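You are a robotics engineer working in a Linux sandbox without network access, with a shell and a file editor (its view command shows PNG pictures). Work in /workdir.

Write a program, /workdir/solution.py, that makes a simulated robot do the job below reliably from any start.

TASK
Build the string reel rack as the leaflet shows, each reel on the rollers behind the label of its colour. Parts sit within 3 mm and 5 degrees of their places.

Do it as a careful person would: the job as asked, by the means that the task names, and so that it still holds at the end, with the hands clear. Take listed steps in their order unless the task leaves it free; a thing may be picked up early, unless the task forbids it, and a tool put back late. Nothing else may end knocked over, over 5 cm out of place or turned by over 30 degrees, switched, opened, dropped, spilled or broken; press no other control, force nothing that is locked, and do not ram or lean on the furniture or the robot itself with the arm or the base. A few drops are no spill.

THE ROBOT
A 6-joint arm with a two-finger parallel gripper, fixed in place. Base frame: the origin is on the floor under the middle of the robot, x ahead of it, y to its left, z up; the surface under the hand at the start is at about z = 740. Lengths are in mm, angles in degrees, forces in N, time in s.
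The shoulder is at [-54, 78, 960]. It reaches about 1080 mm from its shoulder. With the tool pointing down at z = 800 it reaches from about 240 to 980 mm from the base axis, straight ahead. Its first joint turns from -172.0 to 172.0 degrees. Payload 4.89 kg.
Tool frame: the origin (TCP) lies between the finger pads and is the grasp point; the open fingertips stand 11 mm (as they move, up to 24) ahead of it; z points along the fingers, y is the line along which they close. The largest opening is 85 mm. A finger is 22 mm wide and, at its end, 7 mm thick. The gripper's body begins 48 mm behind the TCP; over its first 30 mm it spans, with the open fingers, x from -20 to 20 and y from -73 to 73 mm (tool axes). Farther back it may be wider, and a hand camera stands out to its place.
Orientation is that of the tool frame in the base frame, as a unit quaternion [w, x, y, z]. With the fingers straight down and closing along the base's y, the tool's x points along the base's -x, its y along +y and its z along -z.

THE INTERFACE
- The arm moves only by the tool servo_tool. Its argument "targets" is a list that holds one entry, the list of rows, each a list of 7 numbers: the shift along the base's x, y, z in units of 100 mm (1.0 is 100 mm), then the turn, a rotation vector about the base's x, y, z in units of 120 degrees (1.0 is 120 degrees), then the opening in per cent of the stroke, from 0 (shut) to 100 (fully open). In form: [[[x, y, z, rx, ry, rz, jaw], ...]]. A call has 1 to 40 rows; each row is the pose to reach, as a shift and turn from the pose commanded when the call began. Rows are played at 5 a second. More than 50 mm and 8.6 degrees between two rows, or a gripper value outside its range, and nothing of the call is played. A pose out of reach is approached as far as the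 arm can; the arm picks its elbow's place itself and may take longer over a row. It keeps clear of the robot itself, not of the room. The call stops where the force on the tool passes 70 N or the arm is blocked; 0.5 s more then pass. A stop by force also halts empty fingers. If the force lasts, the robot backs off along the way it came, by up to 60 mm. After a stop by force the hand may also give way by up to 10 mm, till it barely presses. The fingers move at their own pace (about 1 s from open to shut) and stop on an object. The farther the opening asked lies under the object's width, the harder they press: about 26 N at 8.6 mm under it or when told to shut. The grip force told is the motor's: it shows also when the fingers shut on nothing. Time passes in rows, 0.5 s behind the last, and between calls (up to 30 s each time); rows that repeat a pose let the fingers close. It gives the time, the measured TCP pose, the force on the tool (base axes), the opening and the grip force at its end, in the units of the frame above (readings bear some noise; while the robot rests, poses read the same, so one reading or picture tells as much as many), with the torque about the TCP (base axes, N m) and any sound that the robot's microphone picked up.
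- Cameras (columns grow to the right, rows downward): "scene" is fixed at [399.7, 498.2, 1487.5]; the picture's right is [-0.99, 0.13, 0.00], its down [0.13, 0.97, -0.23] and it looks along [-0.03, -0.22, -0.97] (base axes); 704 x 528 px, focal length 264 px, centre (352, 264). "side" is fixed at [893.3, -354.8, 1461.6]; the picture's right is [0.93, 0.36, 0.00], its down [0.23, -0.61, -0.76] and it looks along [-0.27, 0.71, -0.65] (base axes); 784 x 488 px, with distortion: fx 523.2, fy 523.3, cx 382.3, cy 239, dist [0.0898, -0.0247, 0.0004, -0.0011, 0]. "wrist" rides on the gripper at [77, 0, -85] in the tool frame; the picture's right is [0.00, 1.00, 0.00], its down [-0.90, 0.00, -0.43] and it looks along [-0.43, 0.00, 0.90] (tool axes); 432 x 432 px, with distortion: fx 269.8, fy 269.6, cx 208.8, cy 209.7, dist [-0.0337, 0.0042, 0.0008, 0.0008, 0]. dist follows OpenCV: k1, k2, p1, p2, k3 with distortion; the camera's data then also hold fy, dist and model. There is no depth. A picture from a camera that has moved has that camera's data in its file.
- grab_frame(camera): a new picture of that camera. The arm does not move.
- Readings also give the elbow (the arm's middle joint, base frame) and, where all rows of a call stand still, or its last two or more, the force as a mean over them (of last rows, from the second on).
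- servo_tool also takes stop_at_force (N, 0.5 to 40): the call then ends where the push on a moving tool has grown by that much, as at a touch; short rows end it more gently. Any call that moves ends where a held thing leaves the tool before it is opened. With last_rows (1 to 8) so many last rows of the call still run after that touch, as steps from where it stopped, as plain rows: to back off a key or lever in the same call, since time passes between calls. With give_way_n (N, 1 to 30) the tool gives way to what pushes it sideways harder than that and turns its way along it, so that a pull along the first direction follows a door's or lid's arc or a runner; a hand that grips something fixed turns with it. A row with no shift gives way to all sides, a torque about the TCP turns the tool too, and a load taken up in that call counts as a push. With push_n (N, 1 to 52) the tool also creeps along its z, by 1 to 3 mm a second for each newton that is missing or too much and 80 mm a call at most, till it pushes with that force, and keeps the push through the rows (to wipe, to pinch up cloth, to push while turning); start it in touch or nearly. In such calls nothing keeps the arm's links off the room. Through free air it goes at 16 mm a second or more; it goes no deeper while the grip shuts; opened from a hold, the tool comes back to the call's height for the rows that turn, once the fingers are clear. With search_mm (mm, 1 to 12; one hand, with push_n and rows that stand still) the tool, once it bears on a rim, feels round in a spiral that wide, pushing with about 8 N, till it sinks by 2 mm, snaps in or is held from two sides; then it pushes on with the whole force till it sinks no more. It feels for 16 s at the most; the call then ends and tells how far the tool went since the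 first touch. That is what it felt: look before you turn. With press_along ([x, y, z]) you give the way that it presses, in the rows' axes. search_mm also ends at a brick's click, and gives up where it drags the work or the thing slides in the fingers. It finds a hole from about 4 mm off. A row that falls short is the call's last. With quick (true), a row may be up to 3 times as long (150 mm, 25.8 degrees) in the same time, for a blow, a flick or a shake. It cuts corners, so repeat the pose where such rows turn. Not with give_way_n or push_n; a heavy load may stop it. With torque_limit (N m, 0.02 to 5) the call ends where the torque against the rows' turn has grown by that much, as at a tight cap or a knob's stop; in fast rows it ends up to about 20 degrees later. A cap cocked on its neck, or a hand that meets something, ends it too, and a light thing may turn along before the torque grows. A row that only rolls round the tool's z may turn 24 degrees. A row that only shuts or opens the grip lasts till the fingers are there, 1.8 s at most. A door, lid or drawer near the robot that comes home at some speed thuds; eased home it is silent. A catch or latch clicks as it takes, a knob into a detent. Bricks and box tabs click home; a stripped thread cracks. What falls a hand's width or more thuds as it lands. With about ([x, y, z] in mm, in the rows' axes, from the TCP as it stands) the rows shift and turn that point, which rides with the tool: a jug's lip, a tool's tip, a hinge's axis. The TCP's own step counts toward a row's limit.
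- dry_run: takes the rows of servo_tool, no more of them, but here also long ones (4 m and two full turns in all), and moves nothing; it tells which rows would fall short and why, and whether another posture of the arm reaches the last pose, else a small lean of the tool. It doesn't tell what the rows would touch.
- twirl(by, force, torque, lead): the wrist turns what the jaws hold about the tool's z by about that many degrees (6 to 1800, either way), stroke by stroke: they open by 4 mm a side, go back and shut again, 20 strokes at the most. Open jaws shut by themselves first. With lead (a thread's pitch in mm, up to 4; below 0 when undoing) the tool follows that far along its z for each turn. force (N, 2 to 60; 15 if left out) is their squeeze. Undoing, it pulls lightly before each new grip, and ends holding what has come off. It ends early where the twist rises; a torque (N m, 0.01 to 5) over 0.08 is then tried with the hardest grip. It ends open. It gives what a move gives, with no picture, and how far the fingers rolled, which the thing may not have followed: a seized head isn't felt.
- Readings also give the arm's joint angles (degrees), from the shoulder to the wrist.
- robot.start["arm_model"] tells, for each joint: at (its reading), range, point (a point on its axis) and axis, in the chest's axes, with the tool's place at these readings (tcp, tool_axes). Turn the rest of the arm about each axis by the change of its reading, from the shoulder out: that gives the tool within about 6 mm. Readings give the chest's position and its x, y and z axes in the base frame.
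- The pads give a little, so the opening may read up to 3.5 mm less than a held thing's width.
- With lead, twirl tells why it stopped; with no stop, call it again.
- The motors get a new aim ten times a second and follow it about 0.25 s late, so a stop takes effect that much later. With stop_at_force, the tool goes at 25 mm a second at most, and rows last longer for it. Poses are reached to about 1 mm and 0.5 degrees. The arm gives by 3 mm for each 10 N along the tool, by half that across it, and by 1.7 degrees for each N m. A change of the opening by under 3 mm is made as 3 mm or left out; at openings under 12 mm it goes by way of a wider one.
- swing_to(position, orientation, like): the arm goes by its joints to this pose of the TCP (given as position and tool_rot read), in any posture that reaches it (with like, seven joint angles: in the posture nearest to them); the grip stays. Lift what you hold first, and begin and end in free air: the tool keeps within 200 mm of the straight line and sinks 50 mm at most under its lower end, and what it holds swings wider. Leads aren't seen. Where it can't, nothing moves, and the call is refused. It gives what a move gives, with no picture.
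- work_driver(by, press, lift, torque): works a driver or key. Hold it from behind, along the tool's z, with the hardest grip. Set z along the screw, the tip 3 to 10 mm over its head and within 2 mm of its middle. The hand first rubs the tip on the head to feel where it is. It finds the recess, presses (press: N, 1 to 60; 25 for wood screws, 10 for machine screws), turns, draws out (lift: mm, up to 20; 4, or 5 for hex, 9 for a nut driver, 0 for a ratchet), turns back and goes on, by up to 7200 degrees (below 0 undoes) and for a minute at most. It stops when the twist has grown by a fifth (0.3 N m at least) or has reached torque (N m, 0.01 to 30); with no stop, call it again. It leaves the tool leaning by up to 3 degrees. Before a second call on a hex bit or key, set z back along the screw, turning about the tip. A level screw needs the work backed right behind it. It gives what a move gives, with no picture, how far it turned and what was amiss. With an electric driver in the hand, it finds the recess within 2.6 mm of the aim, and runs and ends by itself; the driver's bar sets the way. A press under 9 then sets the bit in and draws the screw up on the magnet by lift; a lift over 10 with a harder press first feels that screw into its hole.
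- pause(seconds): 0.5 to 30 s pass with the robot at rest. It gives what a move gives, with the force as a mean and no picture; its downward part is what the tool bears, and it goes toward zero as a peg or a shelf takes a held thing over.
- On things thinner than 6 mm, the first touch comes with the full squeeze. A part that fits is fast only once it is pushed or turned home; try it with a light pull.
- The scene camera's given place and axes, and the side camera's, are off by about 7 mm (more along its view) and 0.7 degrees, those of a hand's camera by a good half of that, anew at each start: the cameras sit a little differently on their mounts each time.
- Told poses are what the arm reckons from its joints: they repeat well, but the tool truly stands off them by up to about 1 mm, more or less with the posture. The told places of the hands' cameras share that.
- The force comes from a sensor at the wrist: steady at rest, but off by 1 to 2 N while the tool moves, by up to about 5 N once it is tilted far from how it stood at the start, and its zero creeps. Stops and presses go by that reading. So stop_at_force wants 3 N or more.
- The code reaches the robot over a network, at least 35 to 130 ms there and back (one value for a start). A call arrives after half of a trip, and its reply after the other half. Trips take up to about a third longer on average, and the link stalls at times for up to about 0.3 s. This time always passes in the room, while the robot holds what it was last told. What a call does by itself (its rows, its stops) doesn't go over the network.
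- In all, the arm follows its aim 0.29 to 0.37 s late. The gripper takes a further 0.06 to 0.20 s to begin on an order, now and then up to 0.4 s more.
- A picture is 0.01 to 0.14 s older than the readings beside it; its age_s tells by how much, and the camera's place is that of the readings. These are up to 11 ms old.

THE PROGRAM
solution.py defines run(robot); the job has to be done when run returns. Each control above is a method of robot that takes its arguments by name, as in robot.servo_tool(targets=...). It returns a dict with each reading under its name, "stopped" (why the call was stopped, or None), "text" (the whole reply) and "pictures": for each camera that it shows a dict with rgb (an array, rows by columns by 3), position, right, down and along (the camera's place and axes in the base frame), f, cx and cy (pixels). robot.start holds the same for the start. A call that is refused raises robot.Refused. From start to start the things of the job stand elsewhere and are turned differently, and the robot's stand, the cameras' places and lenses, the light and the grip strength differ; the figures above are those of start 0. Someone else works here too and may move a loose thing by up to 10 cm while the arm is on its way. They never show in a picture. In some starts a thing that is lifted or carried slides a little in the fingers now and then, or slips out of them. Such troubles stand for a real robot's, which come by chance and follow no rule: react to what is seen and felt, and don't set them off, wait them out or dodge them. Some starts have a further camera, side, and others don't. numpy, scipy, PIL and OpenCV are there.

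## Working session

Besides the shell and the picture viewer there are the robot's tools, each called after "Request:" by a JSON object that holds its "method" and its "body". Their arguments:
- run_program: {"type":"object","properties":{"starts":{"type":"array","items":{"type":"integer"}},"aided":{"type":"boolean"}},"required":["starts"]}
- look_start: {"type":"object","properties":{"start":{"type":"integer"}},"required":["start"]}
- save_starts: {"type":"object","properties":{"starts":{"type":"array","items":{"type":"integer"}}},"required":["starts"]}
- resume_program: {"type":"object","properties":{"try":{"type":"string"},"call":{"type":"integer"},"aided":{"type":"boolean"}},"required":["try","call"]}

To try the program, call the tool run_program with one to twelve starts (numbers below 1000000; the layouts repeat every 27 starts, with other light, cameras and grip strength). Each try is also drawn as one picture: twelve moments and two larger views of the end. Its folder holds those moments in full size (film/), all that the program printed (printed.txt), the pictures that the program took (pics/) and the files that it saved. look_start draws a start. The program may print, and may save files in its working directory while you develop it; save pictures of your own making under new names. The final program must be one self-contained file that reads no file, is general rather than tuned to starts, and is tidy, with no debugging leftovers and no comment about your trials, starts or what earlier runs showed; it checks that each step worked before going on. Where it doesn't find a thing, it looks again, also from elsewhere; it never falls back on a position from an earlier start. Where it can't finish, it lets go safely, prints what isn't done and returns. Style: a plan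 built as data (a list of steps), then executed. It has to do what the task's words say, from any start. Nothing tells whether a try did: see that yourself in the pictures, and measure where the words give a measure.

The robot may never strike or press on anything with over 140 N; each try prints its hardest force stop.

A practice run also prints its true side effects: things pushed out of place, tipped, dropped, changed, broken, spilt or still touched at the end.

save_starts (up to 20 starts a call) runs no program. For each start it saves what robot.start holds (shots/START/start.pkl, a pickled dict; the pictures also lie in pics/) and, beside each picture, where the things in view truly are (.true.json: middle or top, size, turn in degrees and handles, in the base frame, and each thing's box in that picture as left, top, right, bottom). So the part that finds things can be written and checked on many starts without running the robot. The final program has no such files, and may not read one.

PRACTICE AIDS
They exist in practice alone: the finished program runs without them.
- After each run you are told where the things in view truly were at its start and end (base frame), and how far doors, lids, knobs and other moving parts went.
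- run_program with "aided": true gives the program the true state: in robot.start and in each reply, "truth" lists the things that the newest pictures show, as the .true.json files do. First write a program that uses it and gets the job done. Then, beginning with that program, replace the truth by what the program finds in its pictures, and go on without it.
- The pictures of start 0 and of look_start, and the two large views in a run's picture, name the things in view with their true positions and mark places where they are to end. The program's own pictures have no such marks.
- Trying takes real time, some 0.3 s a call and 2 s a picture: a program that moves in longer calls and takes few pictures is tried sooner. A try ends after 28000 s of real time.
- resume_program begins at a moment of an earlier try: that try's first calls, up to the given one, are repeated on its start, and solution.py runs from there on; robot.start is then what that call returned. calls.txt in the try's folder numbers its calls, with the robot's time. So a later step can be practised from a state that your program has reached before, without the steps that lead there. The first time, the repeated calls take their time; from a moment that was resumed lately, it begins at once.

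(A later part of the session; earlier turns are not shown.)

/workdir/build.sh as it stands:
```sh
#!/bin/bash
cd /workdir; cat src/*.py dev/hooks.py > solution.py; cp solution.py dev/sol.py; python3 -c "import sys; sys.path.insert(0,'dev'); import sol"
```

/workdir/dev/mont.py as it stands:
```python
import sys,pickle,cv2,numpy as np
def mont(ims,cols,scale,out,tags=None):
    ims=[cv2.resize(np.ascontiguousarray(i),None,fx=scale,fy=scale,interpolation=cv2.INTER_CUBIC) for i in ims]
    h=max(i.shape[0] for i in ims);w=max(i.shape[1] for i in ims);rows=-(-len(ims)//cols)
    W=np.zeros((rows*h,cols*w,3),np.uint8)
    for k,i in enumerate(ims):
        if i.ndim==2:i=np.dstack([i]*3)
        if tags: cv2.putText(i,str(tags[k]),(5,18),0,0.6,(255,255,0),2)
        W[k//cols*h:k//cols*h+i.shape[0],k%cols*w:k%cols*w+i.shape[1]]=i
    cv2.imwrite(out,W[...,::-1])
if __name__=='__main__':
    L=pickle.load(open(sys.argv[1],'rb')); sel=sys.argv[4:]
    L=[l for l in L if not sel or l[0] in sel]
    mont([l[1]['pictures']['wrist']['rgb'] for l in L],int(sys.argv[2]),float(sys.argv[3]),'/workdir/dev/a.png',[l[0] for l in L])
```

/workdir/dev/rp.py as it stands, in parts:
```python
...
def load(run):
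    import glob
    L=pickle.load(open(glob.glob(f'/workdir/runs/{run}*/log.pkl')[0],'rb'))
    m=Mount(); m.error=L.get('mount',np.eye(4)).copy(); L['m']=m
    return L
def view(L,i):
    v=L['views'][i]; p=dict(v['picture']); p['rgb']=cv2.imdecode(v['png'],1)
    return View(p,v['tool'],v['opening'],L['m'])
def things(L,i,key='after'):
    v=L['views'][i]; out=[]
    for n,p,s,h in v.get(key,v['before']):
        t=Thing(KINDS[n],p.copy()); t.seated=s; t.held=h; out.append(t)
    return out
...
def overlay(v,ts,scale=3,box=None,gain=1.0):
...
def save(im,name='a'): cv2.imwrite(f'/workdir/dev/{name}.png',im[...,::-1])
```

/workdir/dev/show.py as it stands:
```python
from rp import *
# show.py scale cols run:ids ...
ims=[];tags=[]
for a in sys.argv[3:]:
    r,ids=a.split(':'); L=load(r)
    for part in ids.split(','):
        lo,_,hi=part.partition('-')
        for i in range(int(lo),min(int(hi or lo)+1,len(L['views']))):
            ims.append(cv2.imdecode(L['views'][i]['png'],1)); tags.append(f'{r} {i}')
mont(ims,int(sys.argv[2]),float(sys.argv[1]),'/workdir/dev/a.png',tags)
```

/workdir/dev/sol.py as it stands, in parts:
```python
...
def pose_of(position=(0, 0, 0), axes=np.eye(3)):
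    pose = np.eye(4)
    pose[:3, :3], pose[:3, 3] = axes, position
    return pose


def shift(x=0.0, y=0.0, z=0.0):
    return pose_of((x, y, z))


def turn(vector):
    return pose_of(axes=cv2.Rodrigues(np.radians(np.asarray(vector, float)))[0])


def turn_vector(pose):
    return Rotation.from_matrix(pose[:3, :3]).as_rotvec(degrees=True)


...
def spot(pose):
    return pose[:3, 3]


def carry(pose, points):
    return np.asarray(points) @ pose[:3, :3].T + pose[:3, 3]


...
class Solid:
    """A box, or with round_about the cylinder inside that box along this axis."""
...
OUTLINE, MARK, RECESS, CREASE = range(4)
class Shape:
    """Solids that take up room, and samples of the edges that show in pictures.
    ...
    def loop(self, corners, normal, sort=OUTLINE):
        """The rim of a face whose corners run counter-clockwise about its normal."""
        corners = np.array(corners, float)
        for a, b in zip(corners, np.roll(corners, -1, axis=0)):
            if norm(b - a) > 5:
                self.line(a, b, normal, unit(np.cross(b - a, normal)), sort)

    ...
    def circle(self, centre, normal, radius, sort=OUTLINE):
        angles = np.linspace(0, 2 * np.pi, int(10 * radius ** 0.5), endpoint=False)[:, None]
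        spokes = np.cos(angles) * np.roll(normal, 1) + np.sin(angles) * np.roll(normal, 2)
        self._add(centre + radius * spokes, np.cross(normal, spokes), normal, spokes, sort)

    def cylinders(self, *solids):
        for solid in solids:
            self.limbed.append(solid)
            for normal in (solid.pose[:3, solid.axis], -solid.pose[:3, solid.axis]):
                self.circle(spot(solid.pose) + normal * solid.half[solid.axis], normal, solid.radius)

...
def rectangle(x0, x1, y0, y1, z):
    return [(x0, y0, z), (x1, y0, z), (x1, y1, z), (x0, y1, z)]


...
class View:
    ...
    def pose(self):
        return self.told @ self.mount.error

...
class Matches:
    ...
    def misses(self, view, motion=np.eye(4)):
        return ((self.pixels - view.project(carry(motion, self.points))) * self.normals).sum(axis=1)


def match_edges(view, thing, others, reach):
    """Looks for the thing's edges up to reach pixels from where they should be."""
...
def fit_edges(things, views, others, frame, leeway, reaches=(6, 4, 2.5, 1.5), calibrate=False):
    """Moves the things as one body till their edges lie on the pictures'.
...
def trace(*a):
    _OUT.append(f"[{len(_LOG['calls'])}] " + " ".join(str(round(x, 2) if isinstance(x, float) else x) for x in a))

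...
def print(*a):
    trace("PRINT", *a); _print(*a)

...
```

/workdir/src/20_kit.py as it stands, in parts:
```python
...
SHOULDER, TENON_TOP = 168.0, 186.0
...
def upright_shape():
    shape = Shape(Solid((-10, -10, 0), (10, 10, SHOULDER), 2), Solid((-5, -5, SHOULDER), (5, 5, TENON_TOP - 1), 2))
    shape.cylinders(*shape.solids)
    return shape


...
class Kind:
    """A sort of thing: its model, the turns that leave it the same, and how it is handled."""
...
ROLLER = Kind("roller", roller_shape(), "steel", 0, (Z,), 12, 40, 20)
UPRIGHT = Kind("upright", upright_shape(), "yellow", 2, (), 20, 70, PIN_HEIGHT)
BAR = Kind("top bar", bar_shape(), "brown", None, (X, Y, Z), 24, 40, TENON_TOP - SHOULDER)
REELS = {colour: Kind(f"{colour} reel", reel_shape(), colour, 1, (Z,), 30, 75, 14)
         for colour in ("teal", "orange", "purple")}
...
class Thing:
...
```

```bash
cd /workdir; grep RESYNC runs/0{09,10}*/trace.txt | cut -c1-150; grep -h "searched" runs/010*/trace.txt | wc -l; for k in divider roller reel upright bar; do echo $k; grep -h "inserted .*$k" runs/010*/trace.txt | sed 's/.*after \[\([^]]*\)\].*/\1/' | awk '{printf "(%.1f %.1f %.1f) ",$1,$2,$3}'; echo; done; grep -c settle runs/010*/trace.txt | tr '\n' ' '
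```

```text
runs/010_start11/trace.txt:[135] RESYNC top bar [293. 550. 759.] [279. 556. 761.]
runs/010_start11/trace.txt:[152] RESYNC upright [488.  583.  840.5] [492.  582.  840.5]
runs/010_start11/trace.txt:[169] RESYNC upright [439.  534.  840.5] [436.  537.  840.5]
runs/010_start11/trace.txt:[169] RESYNC upright [492.  582.  840.5] [488.  584.  840.5]
runs/010_start13/trace.txt:[195] RESYNC upright [489.  529.  840.5] [485.  530.  840.5]
runs/010_start16/trace.txt:[70] RESYNC divider [369.91 891.37 770.14] [369. 886. 770.]
runs/010_start24/trace.txt:[45] RESYNC divider [317.9  729.16 769.67] [315. 737. 770.]
runs/010_start24/trace.txt:[220] RESYNC top bar [318.12 422.05 763.04] [322. 418. 760.]
9
divider
(-0.2 0.5 0.1) (0.1 0.2 -0.3) (-0.3 0.2 -0.2) (-0.5 0.1 0.3) (-0.5 0.3 0.0) (-0.3 0.1 0.5) (-0.2 -0.2 0.1) (-0.1 0.1 0.4) (-0.3 -0.3 -0.5) (-0.4 0.0 0.1) (-0.3 0.2 0.0) (0.1 -0.2 0.2) (-0.0 0.0 -0.1) (-0.4 0.1 0.8) (-1.2 0.3 0.5) (-0.4 0.0 0.7) (-0.1 -0.5 -0.4) (0.1 0.3 -0.0) (-0.5 -0.2 0.6) (-0.6 -0.1 -0.4) (0.1 0.2 -0.3) (-0.7 -0.0 0.2) (-0.3 0.2 0.6) (-0.7 -0.4 -0.2) (0.2 -0.3 -0.2) (-0.1 -0.2 -0.2) (-0.2 -0.1 -0.1) (-0.4 0.2 -6.0) (-0.7 0.2 -0.2) (0.3 -0.4 -12.3) (0.1 0.2 -0.6) (-0.5 0.2 -0.3) (-0.1 0.3 -0.3) (-0.7 0.2 0.5) (-0.2 0.2 0.6) (-0.3 0.1 -0.3) (0.2 -0.1 -0.1) (-0.3 0.2 0.0) (-0.3 0.1 0.5) (-0.4 0.3 -0.3) (-0.5 -0.1 0.0) (-0.7 0.1 -0.3) (-0.8 -0.1 -0.1) (-0.3 0.3 -0.8) (-0.3 0.0 0.2) (-0.5 0.0 0.3) (-0.7 -0.1 0.2) 
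roller
(0.4 -0.1 0.2) (0.3 -0.2 -0.1) (0.2 -0.4 0.1) (-0.1 0.3 -0.7) (-0.2 -0.2 -0.3) (0.1 -0.6 0.5) (0.0 -0.4 0.5) (-0.4 0.4 -0.2) (-0.2 -0.2 0.2) (-0.4 0.0 -0.2) (-0.0 0.3 -0.2) (0.1 -0.0 0.1) (-0.0 0.2 -0.1) (-0.8 0.0 -0.1) (-0.3 -0.2 -0.2) (-0.5 -0.1 0.3) (0.1 -0.3 0.0) (-0.8 -0.3 0.3) (-0.3 -0.5 -0.0) (-0.1 -0.1 0.2) (-0.8 -0.2 -0.2) (0.3 -0.5 -0.2) (-0.1 0.0 0.2) 
reel
(-0.4 0.5 0.1) (-0.3 -0.3 1.1) (-0.2 0.4 -0.1) (-1.0 -0.3 2.2) (-0.5 -0.1 0.5) (-0.1 -0.2 0.1) (-0.2 0.3 0.6) (0.2 0.1 0.1) (0.2 -0.0 -0.3) (-0.6 0.1 0.0) (-0.4 0.2 0.8) (-0.2 0.4 0.5) (-0.8 -0.2 -0.5) (-0.1 -0.1 0.5) (-0.1 0.0 0.4) (0.1 0.0 -0.3) (-0.8 -0.0 0.2) (0.3 0.0 -0.2) (-0.8 -0.0 0.9) (-0.4 -0.6 0.3) (-0.5 0.1 0.1) (-0.3 0.4 0.3) (-0.2 0.6 0.2) (0.0 0.9 -0.9) (-0.2 -0.1 0.4) (-0.4 -0.0 0.4) (0.0 0.0 -0.1) (-0.5 -0.0 -0.3) (-0.4 -0.1 -0.3) (-0.0 -0.4 -0.8) (-0.1 0.3 -0.6) (-0.6 0.1 0.1) (-0.8 0.5 -1.2) (-0.4 -0.0 -0.2) (-0.5 -0.1 0.0) (0.1 0.1 0.3) 
upright
(-0.3 -0.4 1.9) (-0.7 0.2 2.4) (0.4 0.3 -16.9) (0.3 0.1 -18.5) (0.2 -0.0 -19.1) (-0.2 0.3 0.3) (-0.4 0.5 0.4) (-0.3 -0.1 1.1) (-0.1 -0.1 1.2) (-0.3 0.1 1.0) (-0.4 0.4 1.9) (0.1 -0.0 1.3) (-0.5 -0.1 1.9) (0.1 0.1 0.5) (-0.7 0.3 0.5) (0.3 0.4 1.0) (-0.3 -0.1 1.4) (-0.4 0.2 -22.0) (0.2 -0.2 -17.8) (0.7 -0.5 -18.8) (-1.0 -0.8 1.5) (-0.4 0.3 1.3) (-0.3 0.1 0.3) (-0.5 0.0 0.1) 
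bar
(-0.1 0.3 4.2) (-0.3 0.5 -10.4) (0.0 -0.4 -2.4) (-0.1 0.5 0.9) (-0.4 0.5 -0.8) (-0.4 -0.3 -0.1) (0.0 -0.3 -0.2) (-0.9 0.2 4.4) (-0.6 -0.7 -0.8) (0.3 -0.2 0.9) 
runs/010_start11/trace.txt:20 runs/010_start13/trace.txt:28 runs/010_start15/trace.txt:19 runs/010_start16/trace.txt:12 runs/010_start17/trace.txt:17 runs/010_start23/trace.txt:27 runs/010_start24/trace.txt:22 runs/010_start26/trace.txt:28 runs/010_start3/trace.txt:27 runs/010_start6/trace.txt:32 runs/010_start7/trace.txt:28 runs/010_start8/trace.txt:17 
```

```bash
cd /workdir/dev; cat > t.py <<'E'
from rp import *
ims=[]
for r,i in (('010_start6',39),('010_start13',41),('010_start15',46)):
    L=load(r); v=view(L,i); ts=things(L,i)
    ims.append(overlay(v,ts,4,(140,120,280,400) if i!=46 else (140,0,280,280),1.3))
save(np.hstack(ims))
E
python3 t.py
```

```text
(no output)
```

View /workdir/dev/a.png

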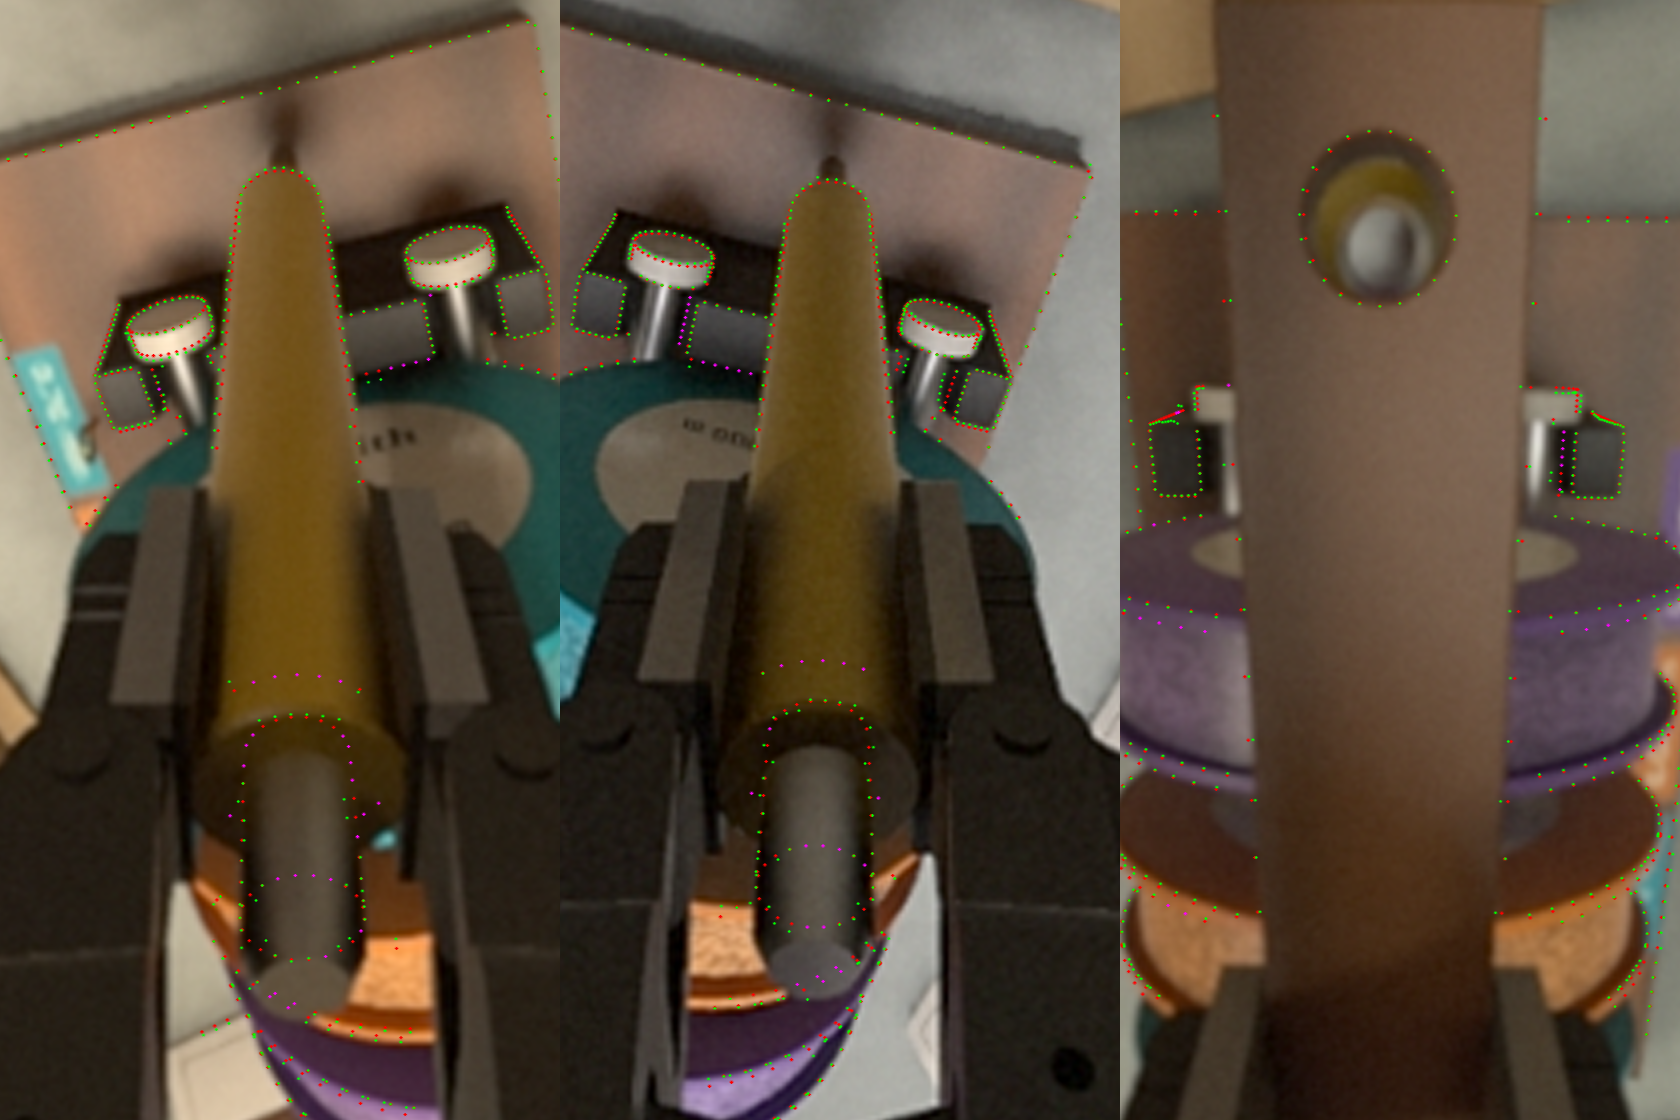

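```bash
cd /workdir/dev; cat > t.py <<'E'
import re,glob,numpy as np
np.set_printoptions(suppress=True,precision=1)
for f in sorted(glob.glob('../runs/0[01][890]_*/trace.txt')):
    txt=open(f).read()
    for blk in txt.split('== step')[1:]:
        k=blk.split('[')[0].split()[-1]
        blk=blk.split('inserted')[0]
        if 'lifted' not in blk: continue
        blk=blk[blk.index('gripped'):]
        m=[(l,np.array(re.search(r'in tool \[(.*)\]',l).group(1).split(),float)) for l in blk.split('\n') if 'true' in l and k in l]
        m=[x for x in m if abs(x[1][1])<3 and 'w 0.0' not in x[0]][:-1]
        if len(m)<2: continue
        nom={'divider':25.5,'roller':17.3,'reel':54.5,'upright':60.3,'bar':17}[k]
        d=m[-1][1]-m[0][1]
        tilt=[int(re.search(r'\] \S+ (\d+) in tool',x[0]).group(1)) for x in m]
        if np.abs(d).max()>1.7 or abs(m[0][1][2]-nom)>1.7 or any(2<=t%90<=88 for t in tilt): print(f[8:-10],k,m[0][1],m[1][1],m[-1][1],tilt)
E
python3 t.py
```

```text
008_start0 divider [ 1.   0.4 25.4] [ 1.1  0.3 32.3] [ 1.3  1.  32.1] [0, 0, 0, 0]
010_start11 reel [-0.5  0.2 54.1] [ 0.2  0.1 59.1] [-0.1  0.2 58.9] [90, 90, 90, 90]
010_start13 divider [-0.7  0.3 25.9] [-0.1  0.2 32.6] [-0.2  0.1 33.5] [0, 0, 0, 0]
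010_start13 bar [-32.2   0.1  17.6] [-31.6  -0.5  16.8] [-32.3  -0.3  19.1] [0, 0, 0, 2]
010_start15 reel [14.6  0.1 52.6] [14.8  0.2 52.1] [13.8  0.  53.1] [90, 90, 90, 90]
010_start16 divider [ 0.1  0.2 26.7] [-0.7 -0.5 32.2] [-0.7 -0.4 32.3] [0, 0, 0, 0]
010_start16 divider [ 0.3 -0.4 26.4] [ 0.2 -0.2 29.5] [-0.  -0.3 29. ] [1, 0, 0, 0]
010_start23 divider [-0.1  0.5 28.6] [ 0.1  0.3 28.9] [ 0.4  0.1 28.7] [0, 0, 0, 0]
010_start23 divider [-7.5  0.4 27.4] [-7.2 -0.  26.6] [-7.4 -0.2 27.2] [0, 0, 0, 0]
010_start24 divider [-0.3  0.5 25.7] [-0.2  0.2 29. ] [-0.4  0.4 29.1] [0, 0, 0, 0]
010_start24 divider [ 1.9 -0.5 26. ] [ 0.2 -0.5 26.5] [ 0.  -0.2 26.3] [0, 0, 0, 0]
010_start24 roller [-2.5  0.5 17.4] [-2.8  0.3 19.3] [-3.   0.9 20. ] [90, 90, 89, 89]
010_start24 upright [-0.3  0.2 60.3] [-0.5 -0.5 61.8] [ 0.3 -0.2 62.6] [0, 0, 0, 0]
010_start26 divider [ 0.3 -0.4 26.4] [-0.9 -0.3 27.1] [-0.4  0.1 32.7] [1, 0, 0, 1, 0]
010_start26 divider [ 0.7  0.5 25.9] [-0.5 -0.6 25.9] [-0.3 -1.3 26.5] [0, 0, 0, 0]
010_start26 roller [-3.8 -0.1 16.6] [-2.3 -0.6 17.3] [-2.  -0.7 16.5] [90, 90, 90]
010_start26 reel [ 1.  -0.5 54.4] [ 0.5 -0.2 58.6] [-0.2 -0.5 58.7] [90, 90, 90, 90]
010_start26 upright [ 0.4 -1.  82.4] [ 0.2 -0.8 82.5] [ 0.1 -0.1 82.9] [0, 0, 1, 0, 0]
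010_start26 bar [-32.4  -0.8  16.7] [-30.9  -0.1  15.8] [-30.2  -0.1  16.7] [0, 0, 0]
010_start6 divider [ 0.1  0.  26. ] [ 0.1 -0.6 30.1] [ 0.1 -0.3 30. ] [0, 0, 0, 0]
010_start6 upright [ 0.2  0.7 60.4] [ 0.7 -0.2 60.8] [ 1.2 -0.1 62.2] [0, 0, 1, 0, 0]
010_start6 upright [-2.   0.7 59.3] [-2.2 -0.6 61.7] [-1.6  0.1 64.6] [0, 0, 1, 1, 1]
```

```bash
cd /workdir; f(){ awk -v a="$2" -v n="$3" '$0~a{c++} c>=1{print; if(++k>=n) exit}' <(grep -v -E "swell|settle|TEXT" runs/$1/trace.txt) | cut -c1-160; echo; }; f 010_start26 "step upright" 42 | grep -E "choice|fit|grip|inser|==|search"; cd dev; cat > t.py <<'E'
from rp import *
ims=[]
for r in ('010_start3','010_start8','010_start23'):
    L=load(r)
    for i,vv in enumerate(L['views']):
        h=[t for t in things(L,i) if t.held]
        if h and h[0].kind is UPRIGHT:
            v=view(L,i); ims.append(overlay(v,[],6,(165,270,255,400),1.6)); 
            v=view(L,i-1); ims.append(overlay(v,[],6,(165,150,255,280),1.3)); break
save(np.vstack([np.hstack(ims[::2]),np.hstack(ims[1::2])]))
E
python3 t.py
```

```text
[170] == step upright [-116.    0.    0.]
[170] choice 0.0 38.3
[172] fit part 0.82 130 [-0.17 -0.49 -0.09] [ 0.13  0.04 -0.  ]
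[175] gripped 19.6 [ 0.2 -0.6  0.6]
[176] choice 0.4 27.7
[178] fit held [0.55 0.59 0.7  0.66] 103 [-0.07 -0.91 11.32] [0.12 0.98 0.  ] centre [ 0.92 -1.01 72.15]
[178] fit rack 0.81 338 [-0.25 -0.65 -0.01] [ 0.   -0.   -0.06]
[180] fit held [0.74 0.73 0.78 0.74] 108 [-0.96  0.11 11.03] [-0.21 -0.68 -0.  ] centre [-0.78 -0.67 83.2 ]
[180] fit rack 0.86 285 [-0.23  0.24  0.04] [ 0.01  0.   -0.  ]
[186] inserted upright True before [ -0.34   0.19 -26.89] after [-0.72  0.32  0.51] [ 0.1 -0.2  0.5]
[190] fit rack 0.78 606 [0.64 0.62 0.17] [-0.01  0.03  0.  ]
[190] == step upright [116.   0.   0.]
[190] choice 0.0 60.0
[192] fit part 0.92 130 [-0.18 -0.36 -0.08] [ 0.19  0.06 -0.  ]
[195] gripped 19.6 [-0.3 -0.4 -0.2]
[196] choice 1.7 27.7
[198] fit held [0.77 0.6  0.62 0.5 ] 97 [-0.97 -0.11  0.5 ] [-0.3   0.23  0.  ] centre [-0.7   0.16 61.33]
[198] fit rack 0.76 374 [ 0.44  0.03 -0.07] [-0.    0.01  0.17]
[200] fit held [0.89 0.84 0.78 0.62] 96 [-1.08 -0.09  0.97] [0.05 0.02 0.  ] centre [-1.77  0.03 62.31]
[200] fit rack 0.81 251 [-0.59  0.8  -0.02] [-0.01  0.   -0.28]
[203] inserted upright False before [  0.16  -0.12 -26.69] after [0.29 0.4  1.01] [-0.7 -0.7  6.3]
```

View /workdir/dev/a.png

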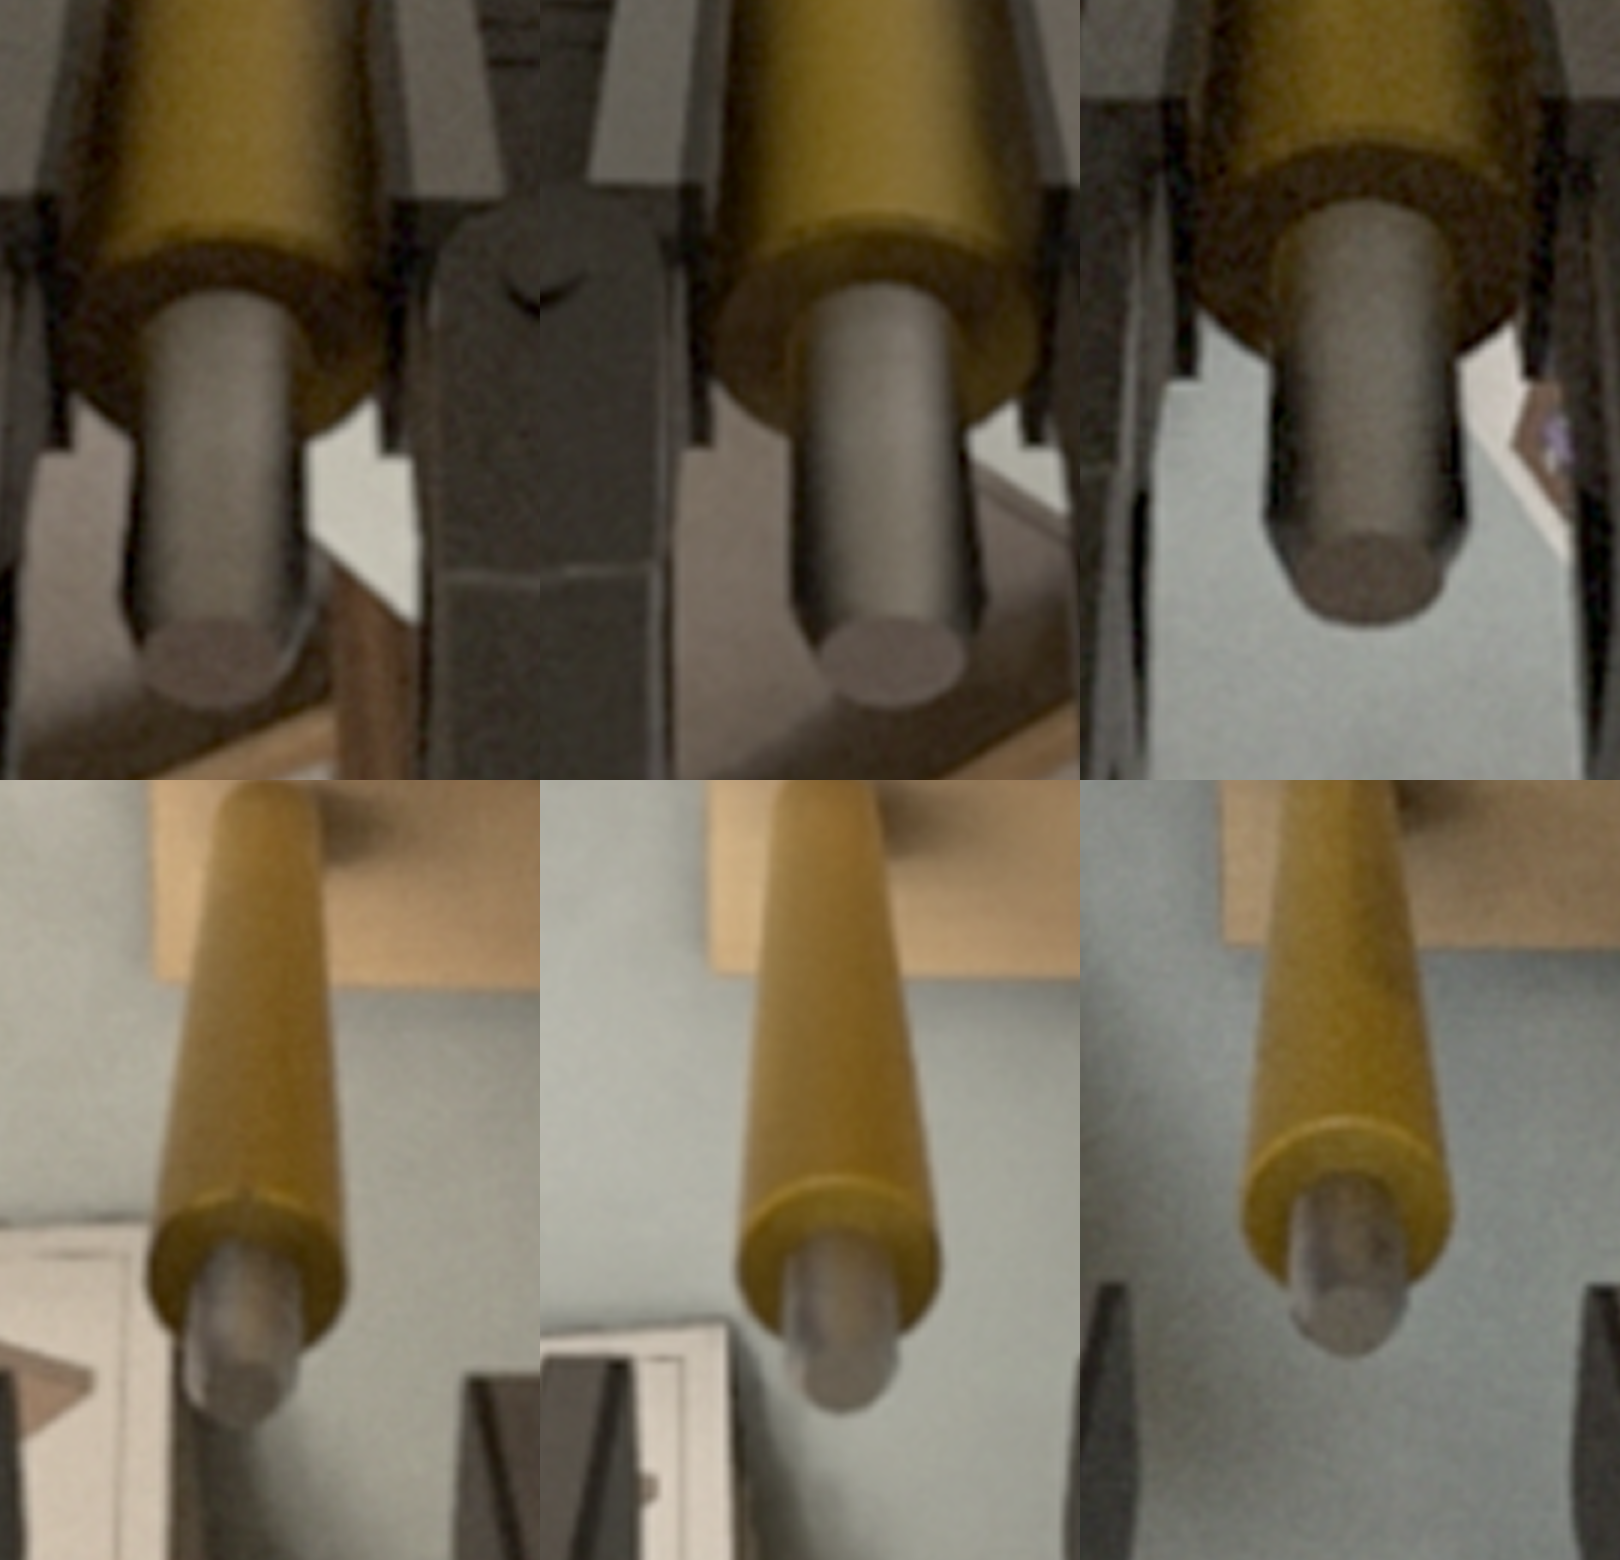

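```bash
cd /workdir; python3 - <<'E'
p='src/20_kit.py'; s=open(p).read()
s=s.replace('''(5, 5, TENON_TOP - 1), 2))
    shape.cylinders(*shape.solids)
''','''(5, 5, TENON_TOP - 3), 2))
    shape.cylinders(shape.solids[0])
    shape.limbed.append(shape.solids[1])
    shape.circle(SHOULDER * Z, Z, 5.1, MARK)
    shape.circle(TENON_TOP * Z, Z, 3.5, MARK)
''')
open(p,'w').write(s)
E
./build.sh; cd dev; cat > t.py <<'E'
from rp import *
import collections,glob
runs=[r.split('/')[-1] for r in sorted(glob.glob('../runs/009*')+glob.glob('../runs/010*'))]
R=collections.defaultdict(list); Zs=collections.defaultdict(list)
for r in runs:
    if r.endswith('11'): continue
    L=load(r); n=len(L['views'])
    heldk=[next((t.kind for t in things(L,i) if t.held),None) for i in range(n)]
    for kind in (UPRIGHT,BAR,ROLLER,REELS['teal']):
        i=heldk.index(kind)-1
        ids=[0,1,2,3,4,5,6,7,i-1,i]; vs=[view(L,j) for j in ids]; ts=things(L,i)
        h=min([t for t in ts if t.kind is kind],key=lambda t:norm((t.centre-spot(vs[-1].tool))[:2]))
        oth=[t for t in things(L,7) if norm(t.centre-h.centre)>8]
        f=fit_edges([h],vs,oth,pose_of(h.centre),(3,3,3,1,1,2),(4,2.5,1.5)); h.pose=f.motion@h.pose
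        Zs[kind.name].append(h.pose[2,3])
        v=vs[-1]; m=match_edges(v,h,oth,3); loc=carry(inv(h.pose),m.points); res=m.misses(v)*norm(m.points-spot(v.pose),axis=1)/270
        for p,e,ok,so in zip(loc,res,m.found,m.sorts):
            if not ok: continue
            if kind is UPRIGHT: key=(round(np.hypot(p[0],p[1]),1), round(p[2],2) if round(p[2],2) in (0,168,186) else -1)
            elif kind is BAR: key=('hole',round(p[2])) if so==1 else ('end' if abs(p[0])>129.9 else 'side',round(p[2]) if abs(p[2])>6.9 else 0)
            elif kind is ROLLER: key=(round(np.hypot(p[1],p[2])), round(abs(p[0]),2) if round(abs(p[0]),2) in (90.5,96.5) else -1)
            else: key=(round(abs(p[1]),2) if round(abs(p[1]),2) in (12,15) else -1,)
            R[(kind.name,)+tuple(map(str,key))+(int(so),)].append(e)
for k in sorted(R): print(k,len(R[k]),np.percentile(R[k],[15,50,85]))
for k in Zs: print(k,np.mean(Zs[k]).round(2),np.std(Zs[k]).round(2))
E
python3 t.py; python3 show.py 1.3 3 010_start11:2,25 010_start17:3,4 010_start24:48,49
```

```text
Traceback (most recent call last):
  File "/workdir/dev/t.py", line 10, in <module>
    i=heldk.index(kind)-1
      ~~~~~~~~~~~^^^^^^
ValueError: Kind(name='top bar', shape=<sol.Shape object at 0x7f1a0f2704d0>, colour='brown', spin_axis=None, flips=(array([1., 0., 0.]), array([0., 1., 0.]), array([0., 0., 1.])), width=24, lift=40, engage=18.0) is not in list
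```

View /workdir/dev/a.png

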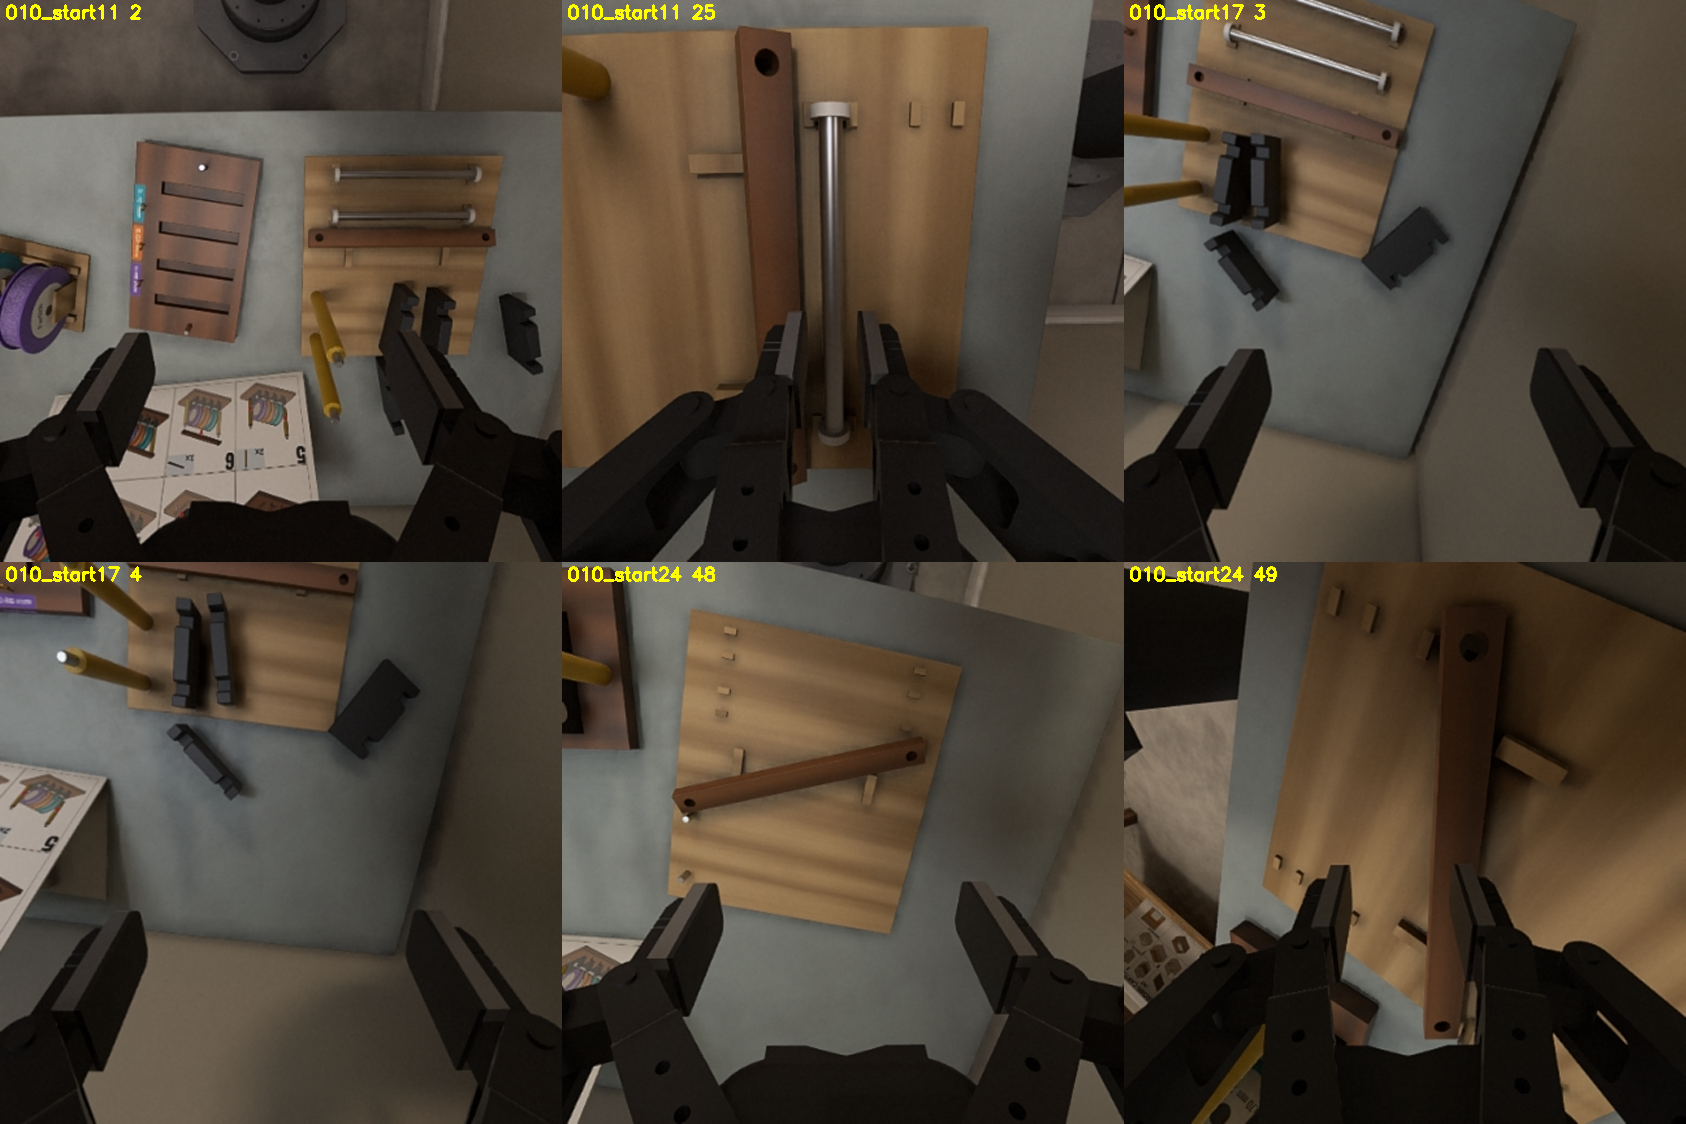

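```bash
cd /workdir/dev; sed -i "s/        i=heldk.index(kind)-1/        if kind not in heldk: continue\n        i=heldk.index(kind)-1/" t.py; python3 t.py; python3 - <<'E'
import pickle,numpy as np
for s in (0,2,15,16,18,23):
    st=pickle.load(open(f'/workdir/shots/{s}/start.pkl','rb')); print(s,st['position'],st['chest position'],st['elbow'])
print(st['arm_model'])
E
```

```text
('roller', '10', '-1', 0) 206 [-1.22 -0.35 -0.03]
('roller', '10', '90.5', 0) 246 [-0.95 -0.37  0.05]
('roller', '10', '90.5', 3) 169 [-0.57 -0.17 -0.01]
('roller', '10', '96.5', 0) 389 [-0.45 -0.08  0.12]
('roller', '6', '-1', 0) 906 [-0.36 -0.01  0.37]
('roller', '6', '90.5', 0) 267 [-0.16  0.02  0.31]
('teal reel', '-1', 0) 156 [-0.43 -0.15  0.37]
('teal reel', '12.0', 0) 280 [-0.66 -0.18  0.01]
('teal reel', '15.0', 0) 823 [-0.4  -0.18 -0.01]
('top bar', 'end', '7', 0) 235 [-0.32  0.02  0.34]
('top bar', 'hole', '7', 1) 552 [-0.66 -0.18  0.29]
('top bar', 'side', '7', 0) 1008 [-0.44 -0.03  0.41]
('upright', '10.0', '-0.0', 0) 32 [-0.38 -0.1   0.19]
('upright', '10.0', '-1', 0) 875 [-0.42 -0.2  -0.03]
('upright', '10.0', '0.0', 0) 144 [-0.44 -0.11  0.11]
('upright', '10.0', '168.0', 0) 136 [-0.58 -0.41 -0.21]
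('upright', '10.0', '168.0', 3) 147 [-0.66 -0.38  0.35]
('upright', '3.5', '186.0', 1) 208 [-0.23 -0.03  0.37]
('upright', '5.0', '-1', 0) 206 [-0.07  0.09  0.28]
('upright', '5.1', '168.0', 1) 161 [-0.69 -0.15  0.05]
upright 748.84 0.28
top bar 763.6 0.36
roller 758.84 0.62
teal reel 808.1 0.58
0 [224.9, 474.3, 1014.3] [0.2, -0.1, 959.8] [62.0, 15.0, 1385.0]
2 [605.6, 40.2, 1107.8] [-0.0, 0.1, 960.0] [100.2, -0.0, 1382.9]
15 [304.4, 487.8, 1099.9] [0.0, -0.2, 959.9] [79.9, 34.0, 1382.9]
16 [425.5, 380.0, 1101.0] [0.0, 0.1, 960.1] [73.9, 16.1, 1384.7]
18 [192.8, 501.6, 1102.5] [0.1, -0.0, 960.0] [60.0, 12.9, 1385.0]
23 [239.5, 586.6, 1079.2] [0.2, -0.1, 960.0] [108.1, 99.0, 1371.2]
{'at': [60.35, 14.96, 0.0, 82.29, 97.24, 90.01, 60.36], 'range': [[-170.0, 170.0], [-95.0, 112.0], [0.0, 0.0], [2.0, 164.0], [-66.0, 273.0], [-170.0, 170.0], [-175.0, 175.0]], 'point': [[60.0, 0.0, 0.0], [-59.9, 68.3, 0.0], [-59.9, 68.3, 0.0], [108.2, 98.8, 410.6], [300.5, 436.8, 361.1], [190.1, 499.6, 361.1], [239.6, 586.5, 261.1]], 'axis': [[0.0, 0.0, 1.0], [-0.8691, 0.4946, 0.0], [0.0, 0.0, 0.0], [-0.8691, 0.4946, 0.0], [0.8691, -0.4946, 0.0], [-0.4946, -0.8691, 0.0001], [0.0, -0.0002, -1.0]], 'slides': [False, False, False, False, False, False, False], 'tcp': [239.6, 586.5, 119.1], 'tool_axes': [[-1.0, 0.0002, 0.0], [0.0002, 1.0, -0.0002], [0.0, -0.0002, -1.0]]}
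```

```bash
cd /workdir/dev; cat > t.py <<'E'
from rp import *
import itertools
L=load('009_start2'); vs=[view(L,i) for i in range(5)]
T=[t for i in range(5) for t in L['views'][i]['truth'] if 'leaflet' in t['name']][0]; print(T)
P=pose_of([*T['centre'][:2],740])@turn(T['yaw']*Z)
out=[]
for ang in (60,63,66,69,72,75):
  for dl in (0,-4):
    ln=265/np.sin(np.radians(ang))+dl
    lean=shift(y=-96.5)@turn(ang*X); sh=Shape(Solid((-210,0,-3),(210,ln,0),pose=lean)); sh.loop(carry(lean,rectangle(-210,210,0,ln,0)),lean[:3,2],MARK)
    t=Thing(Kind('l',sh,'white'),P); f=fit_edges([t],vs,[],P@lean,(8,8,8,3,.1,2),(12,8,6,4,2.5,1.5))
    q=inv(P)@f.motion@P@lean
    print(ang,round(ln),round(f.support,2),f.samples,spot(q),turn_vector(q),carry(q,(0,ln,0)))
E
python3 t.py
```

```text
{'name': 'reel rack leaflet', 'centre': [781.0, 402.0, 873.0], 'size': [420.0, 193.0, 265.0], 'yaw': -40.0, 'tilt': 0, 'foot_top_z': [740.0, 1005.0]}
60 306 0.94 385 [ -0.65 -96.59   5.16] [60.18 -0.01 -0.07] [ -0.37  55.56 270.65]
60 302 0.93 391 [ -0.67 -96.63   5.27] [60.14  0.   -0.08] [ -0.31  53.74 267.17]
63 297 0.92 396 [ -0.6  -96.51   4.94] [60.26 -0.02 -0.05] [ -0.45  51.01 263.2 ]
63 293 0.92 403 [ -0.7  -96.68   5.42] [60.1   0.01 -0.09] [ -0.29  49.6  259.77]
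66 290 0.9 409 [ -0.57 -96.44   4.74] [60.34 -0.03 -0.03] [ -0.53  47.12 256.8 ]
66 286 0.89 417 [ -0.65 -96.59   5.18] [60.18 -0.01 -0.07] [ -0.39  45.66 253.38]
69 284 0.62 449 [  0.37 -90.88  -7.84] [66.36 -0.21  0.27] [ -1.22  22.95 252.19]
69 280 0.65 445 [ -0.17 -92.75  -3.81] [64.73 -0.18  0.21] [ -1.44  26.72 249.26]
72 279 0.58 444 [  0.35 -90.52  -8.08] [70.21  0.07 -0.1 ] [  0.89   3.82 254.1 ]
72 275 0.58 448 [  0.04 -91.23  -6.57] [67.86 -0.12  0.14] [ -0.8   12.28 247.81]
75 274 0.59 446 [ -0.6  -91.02  -7.14] [74.47 -0.12  0.14] [ -1.45 -17.57 257.19]
75 270 0.59 445 [ -0.49 -92.21  -4.48] [73.52 -0.09  0.1 ] [ -1.07 -15.54 254.77]
```

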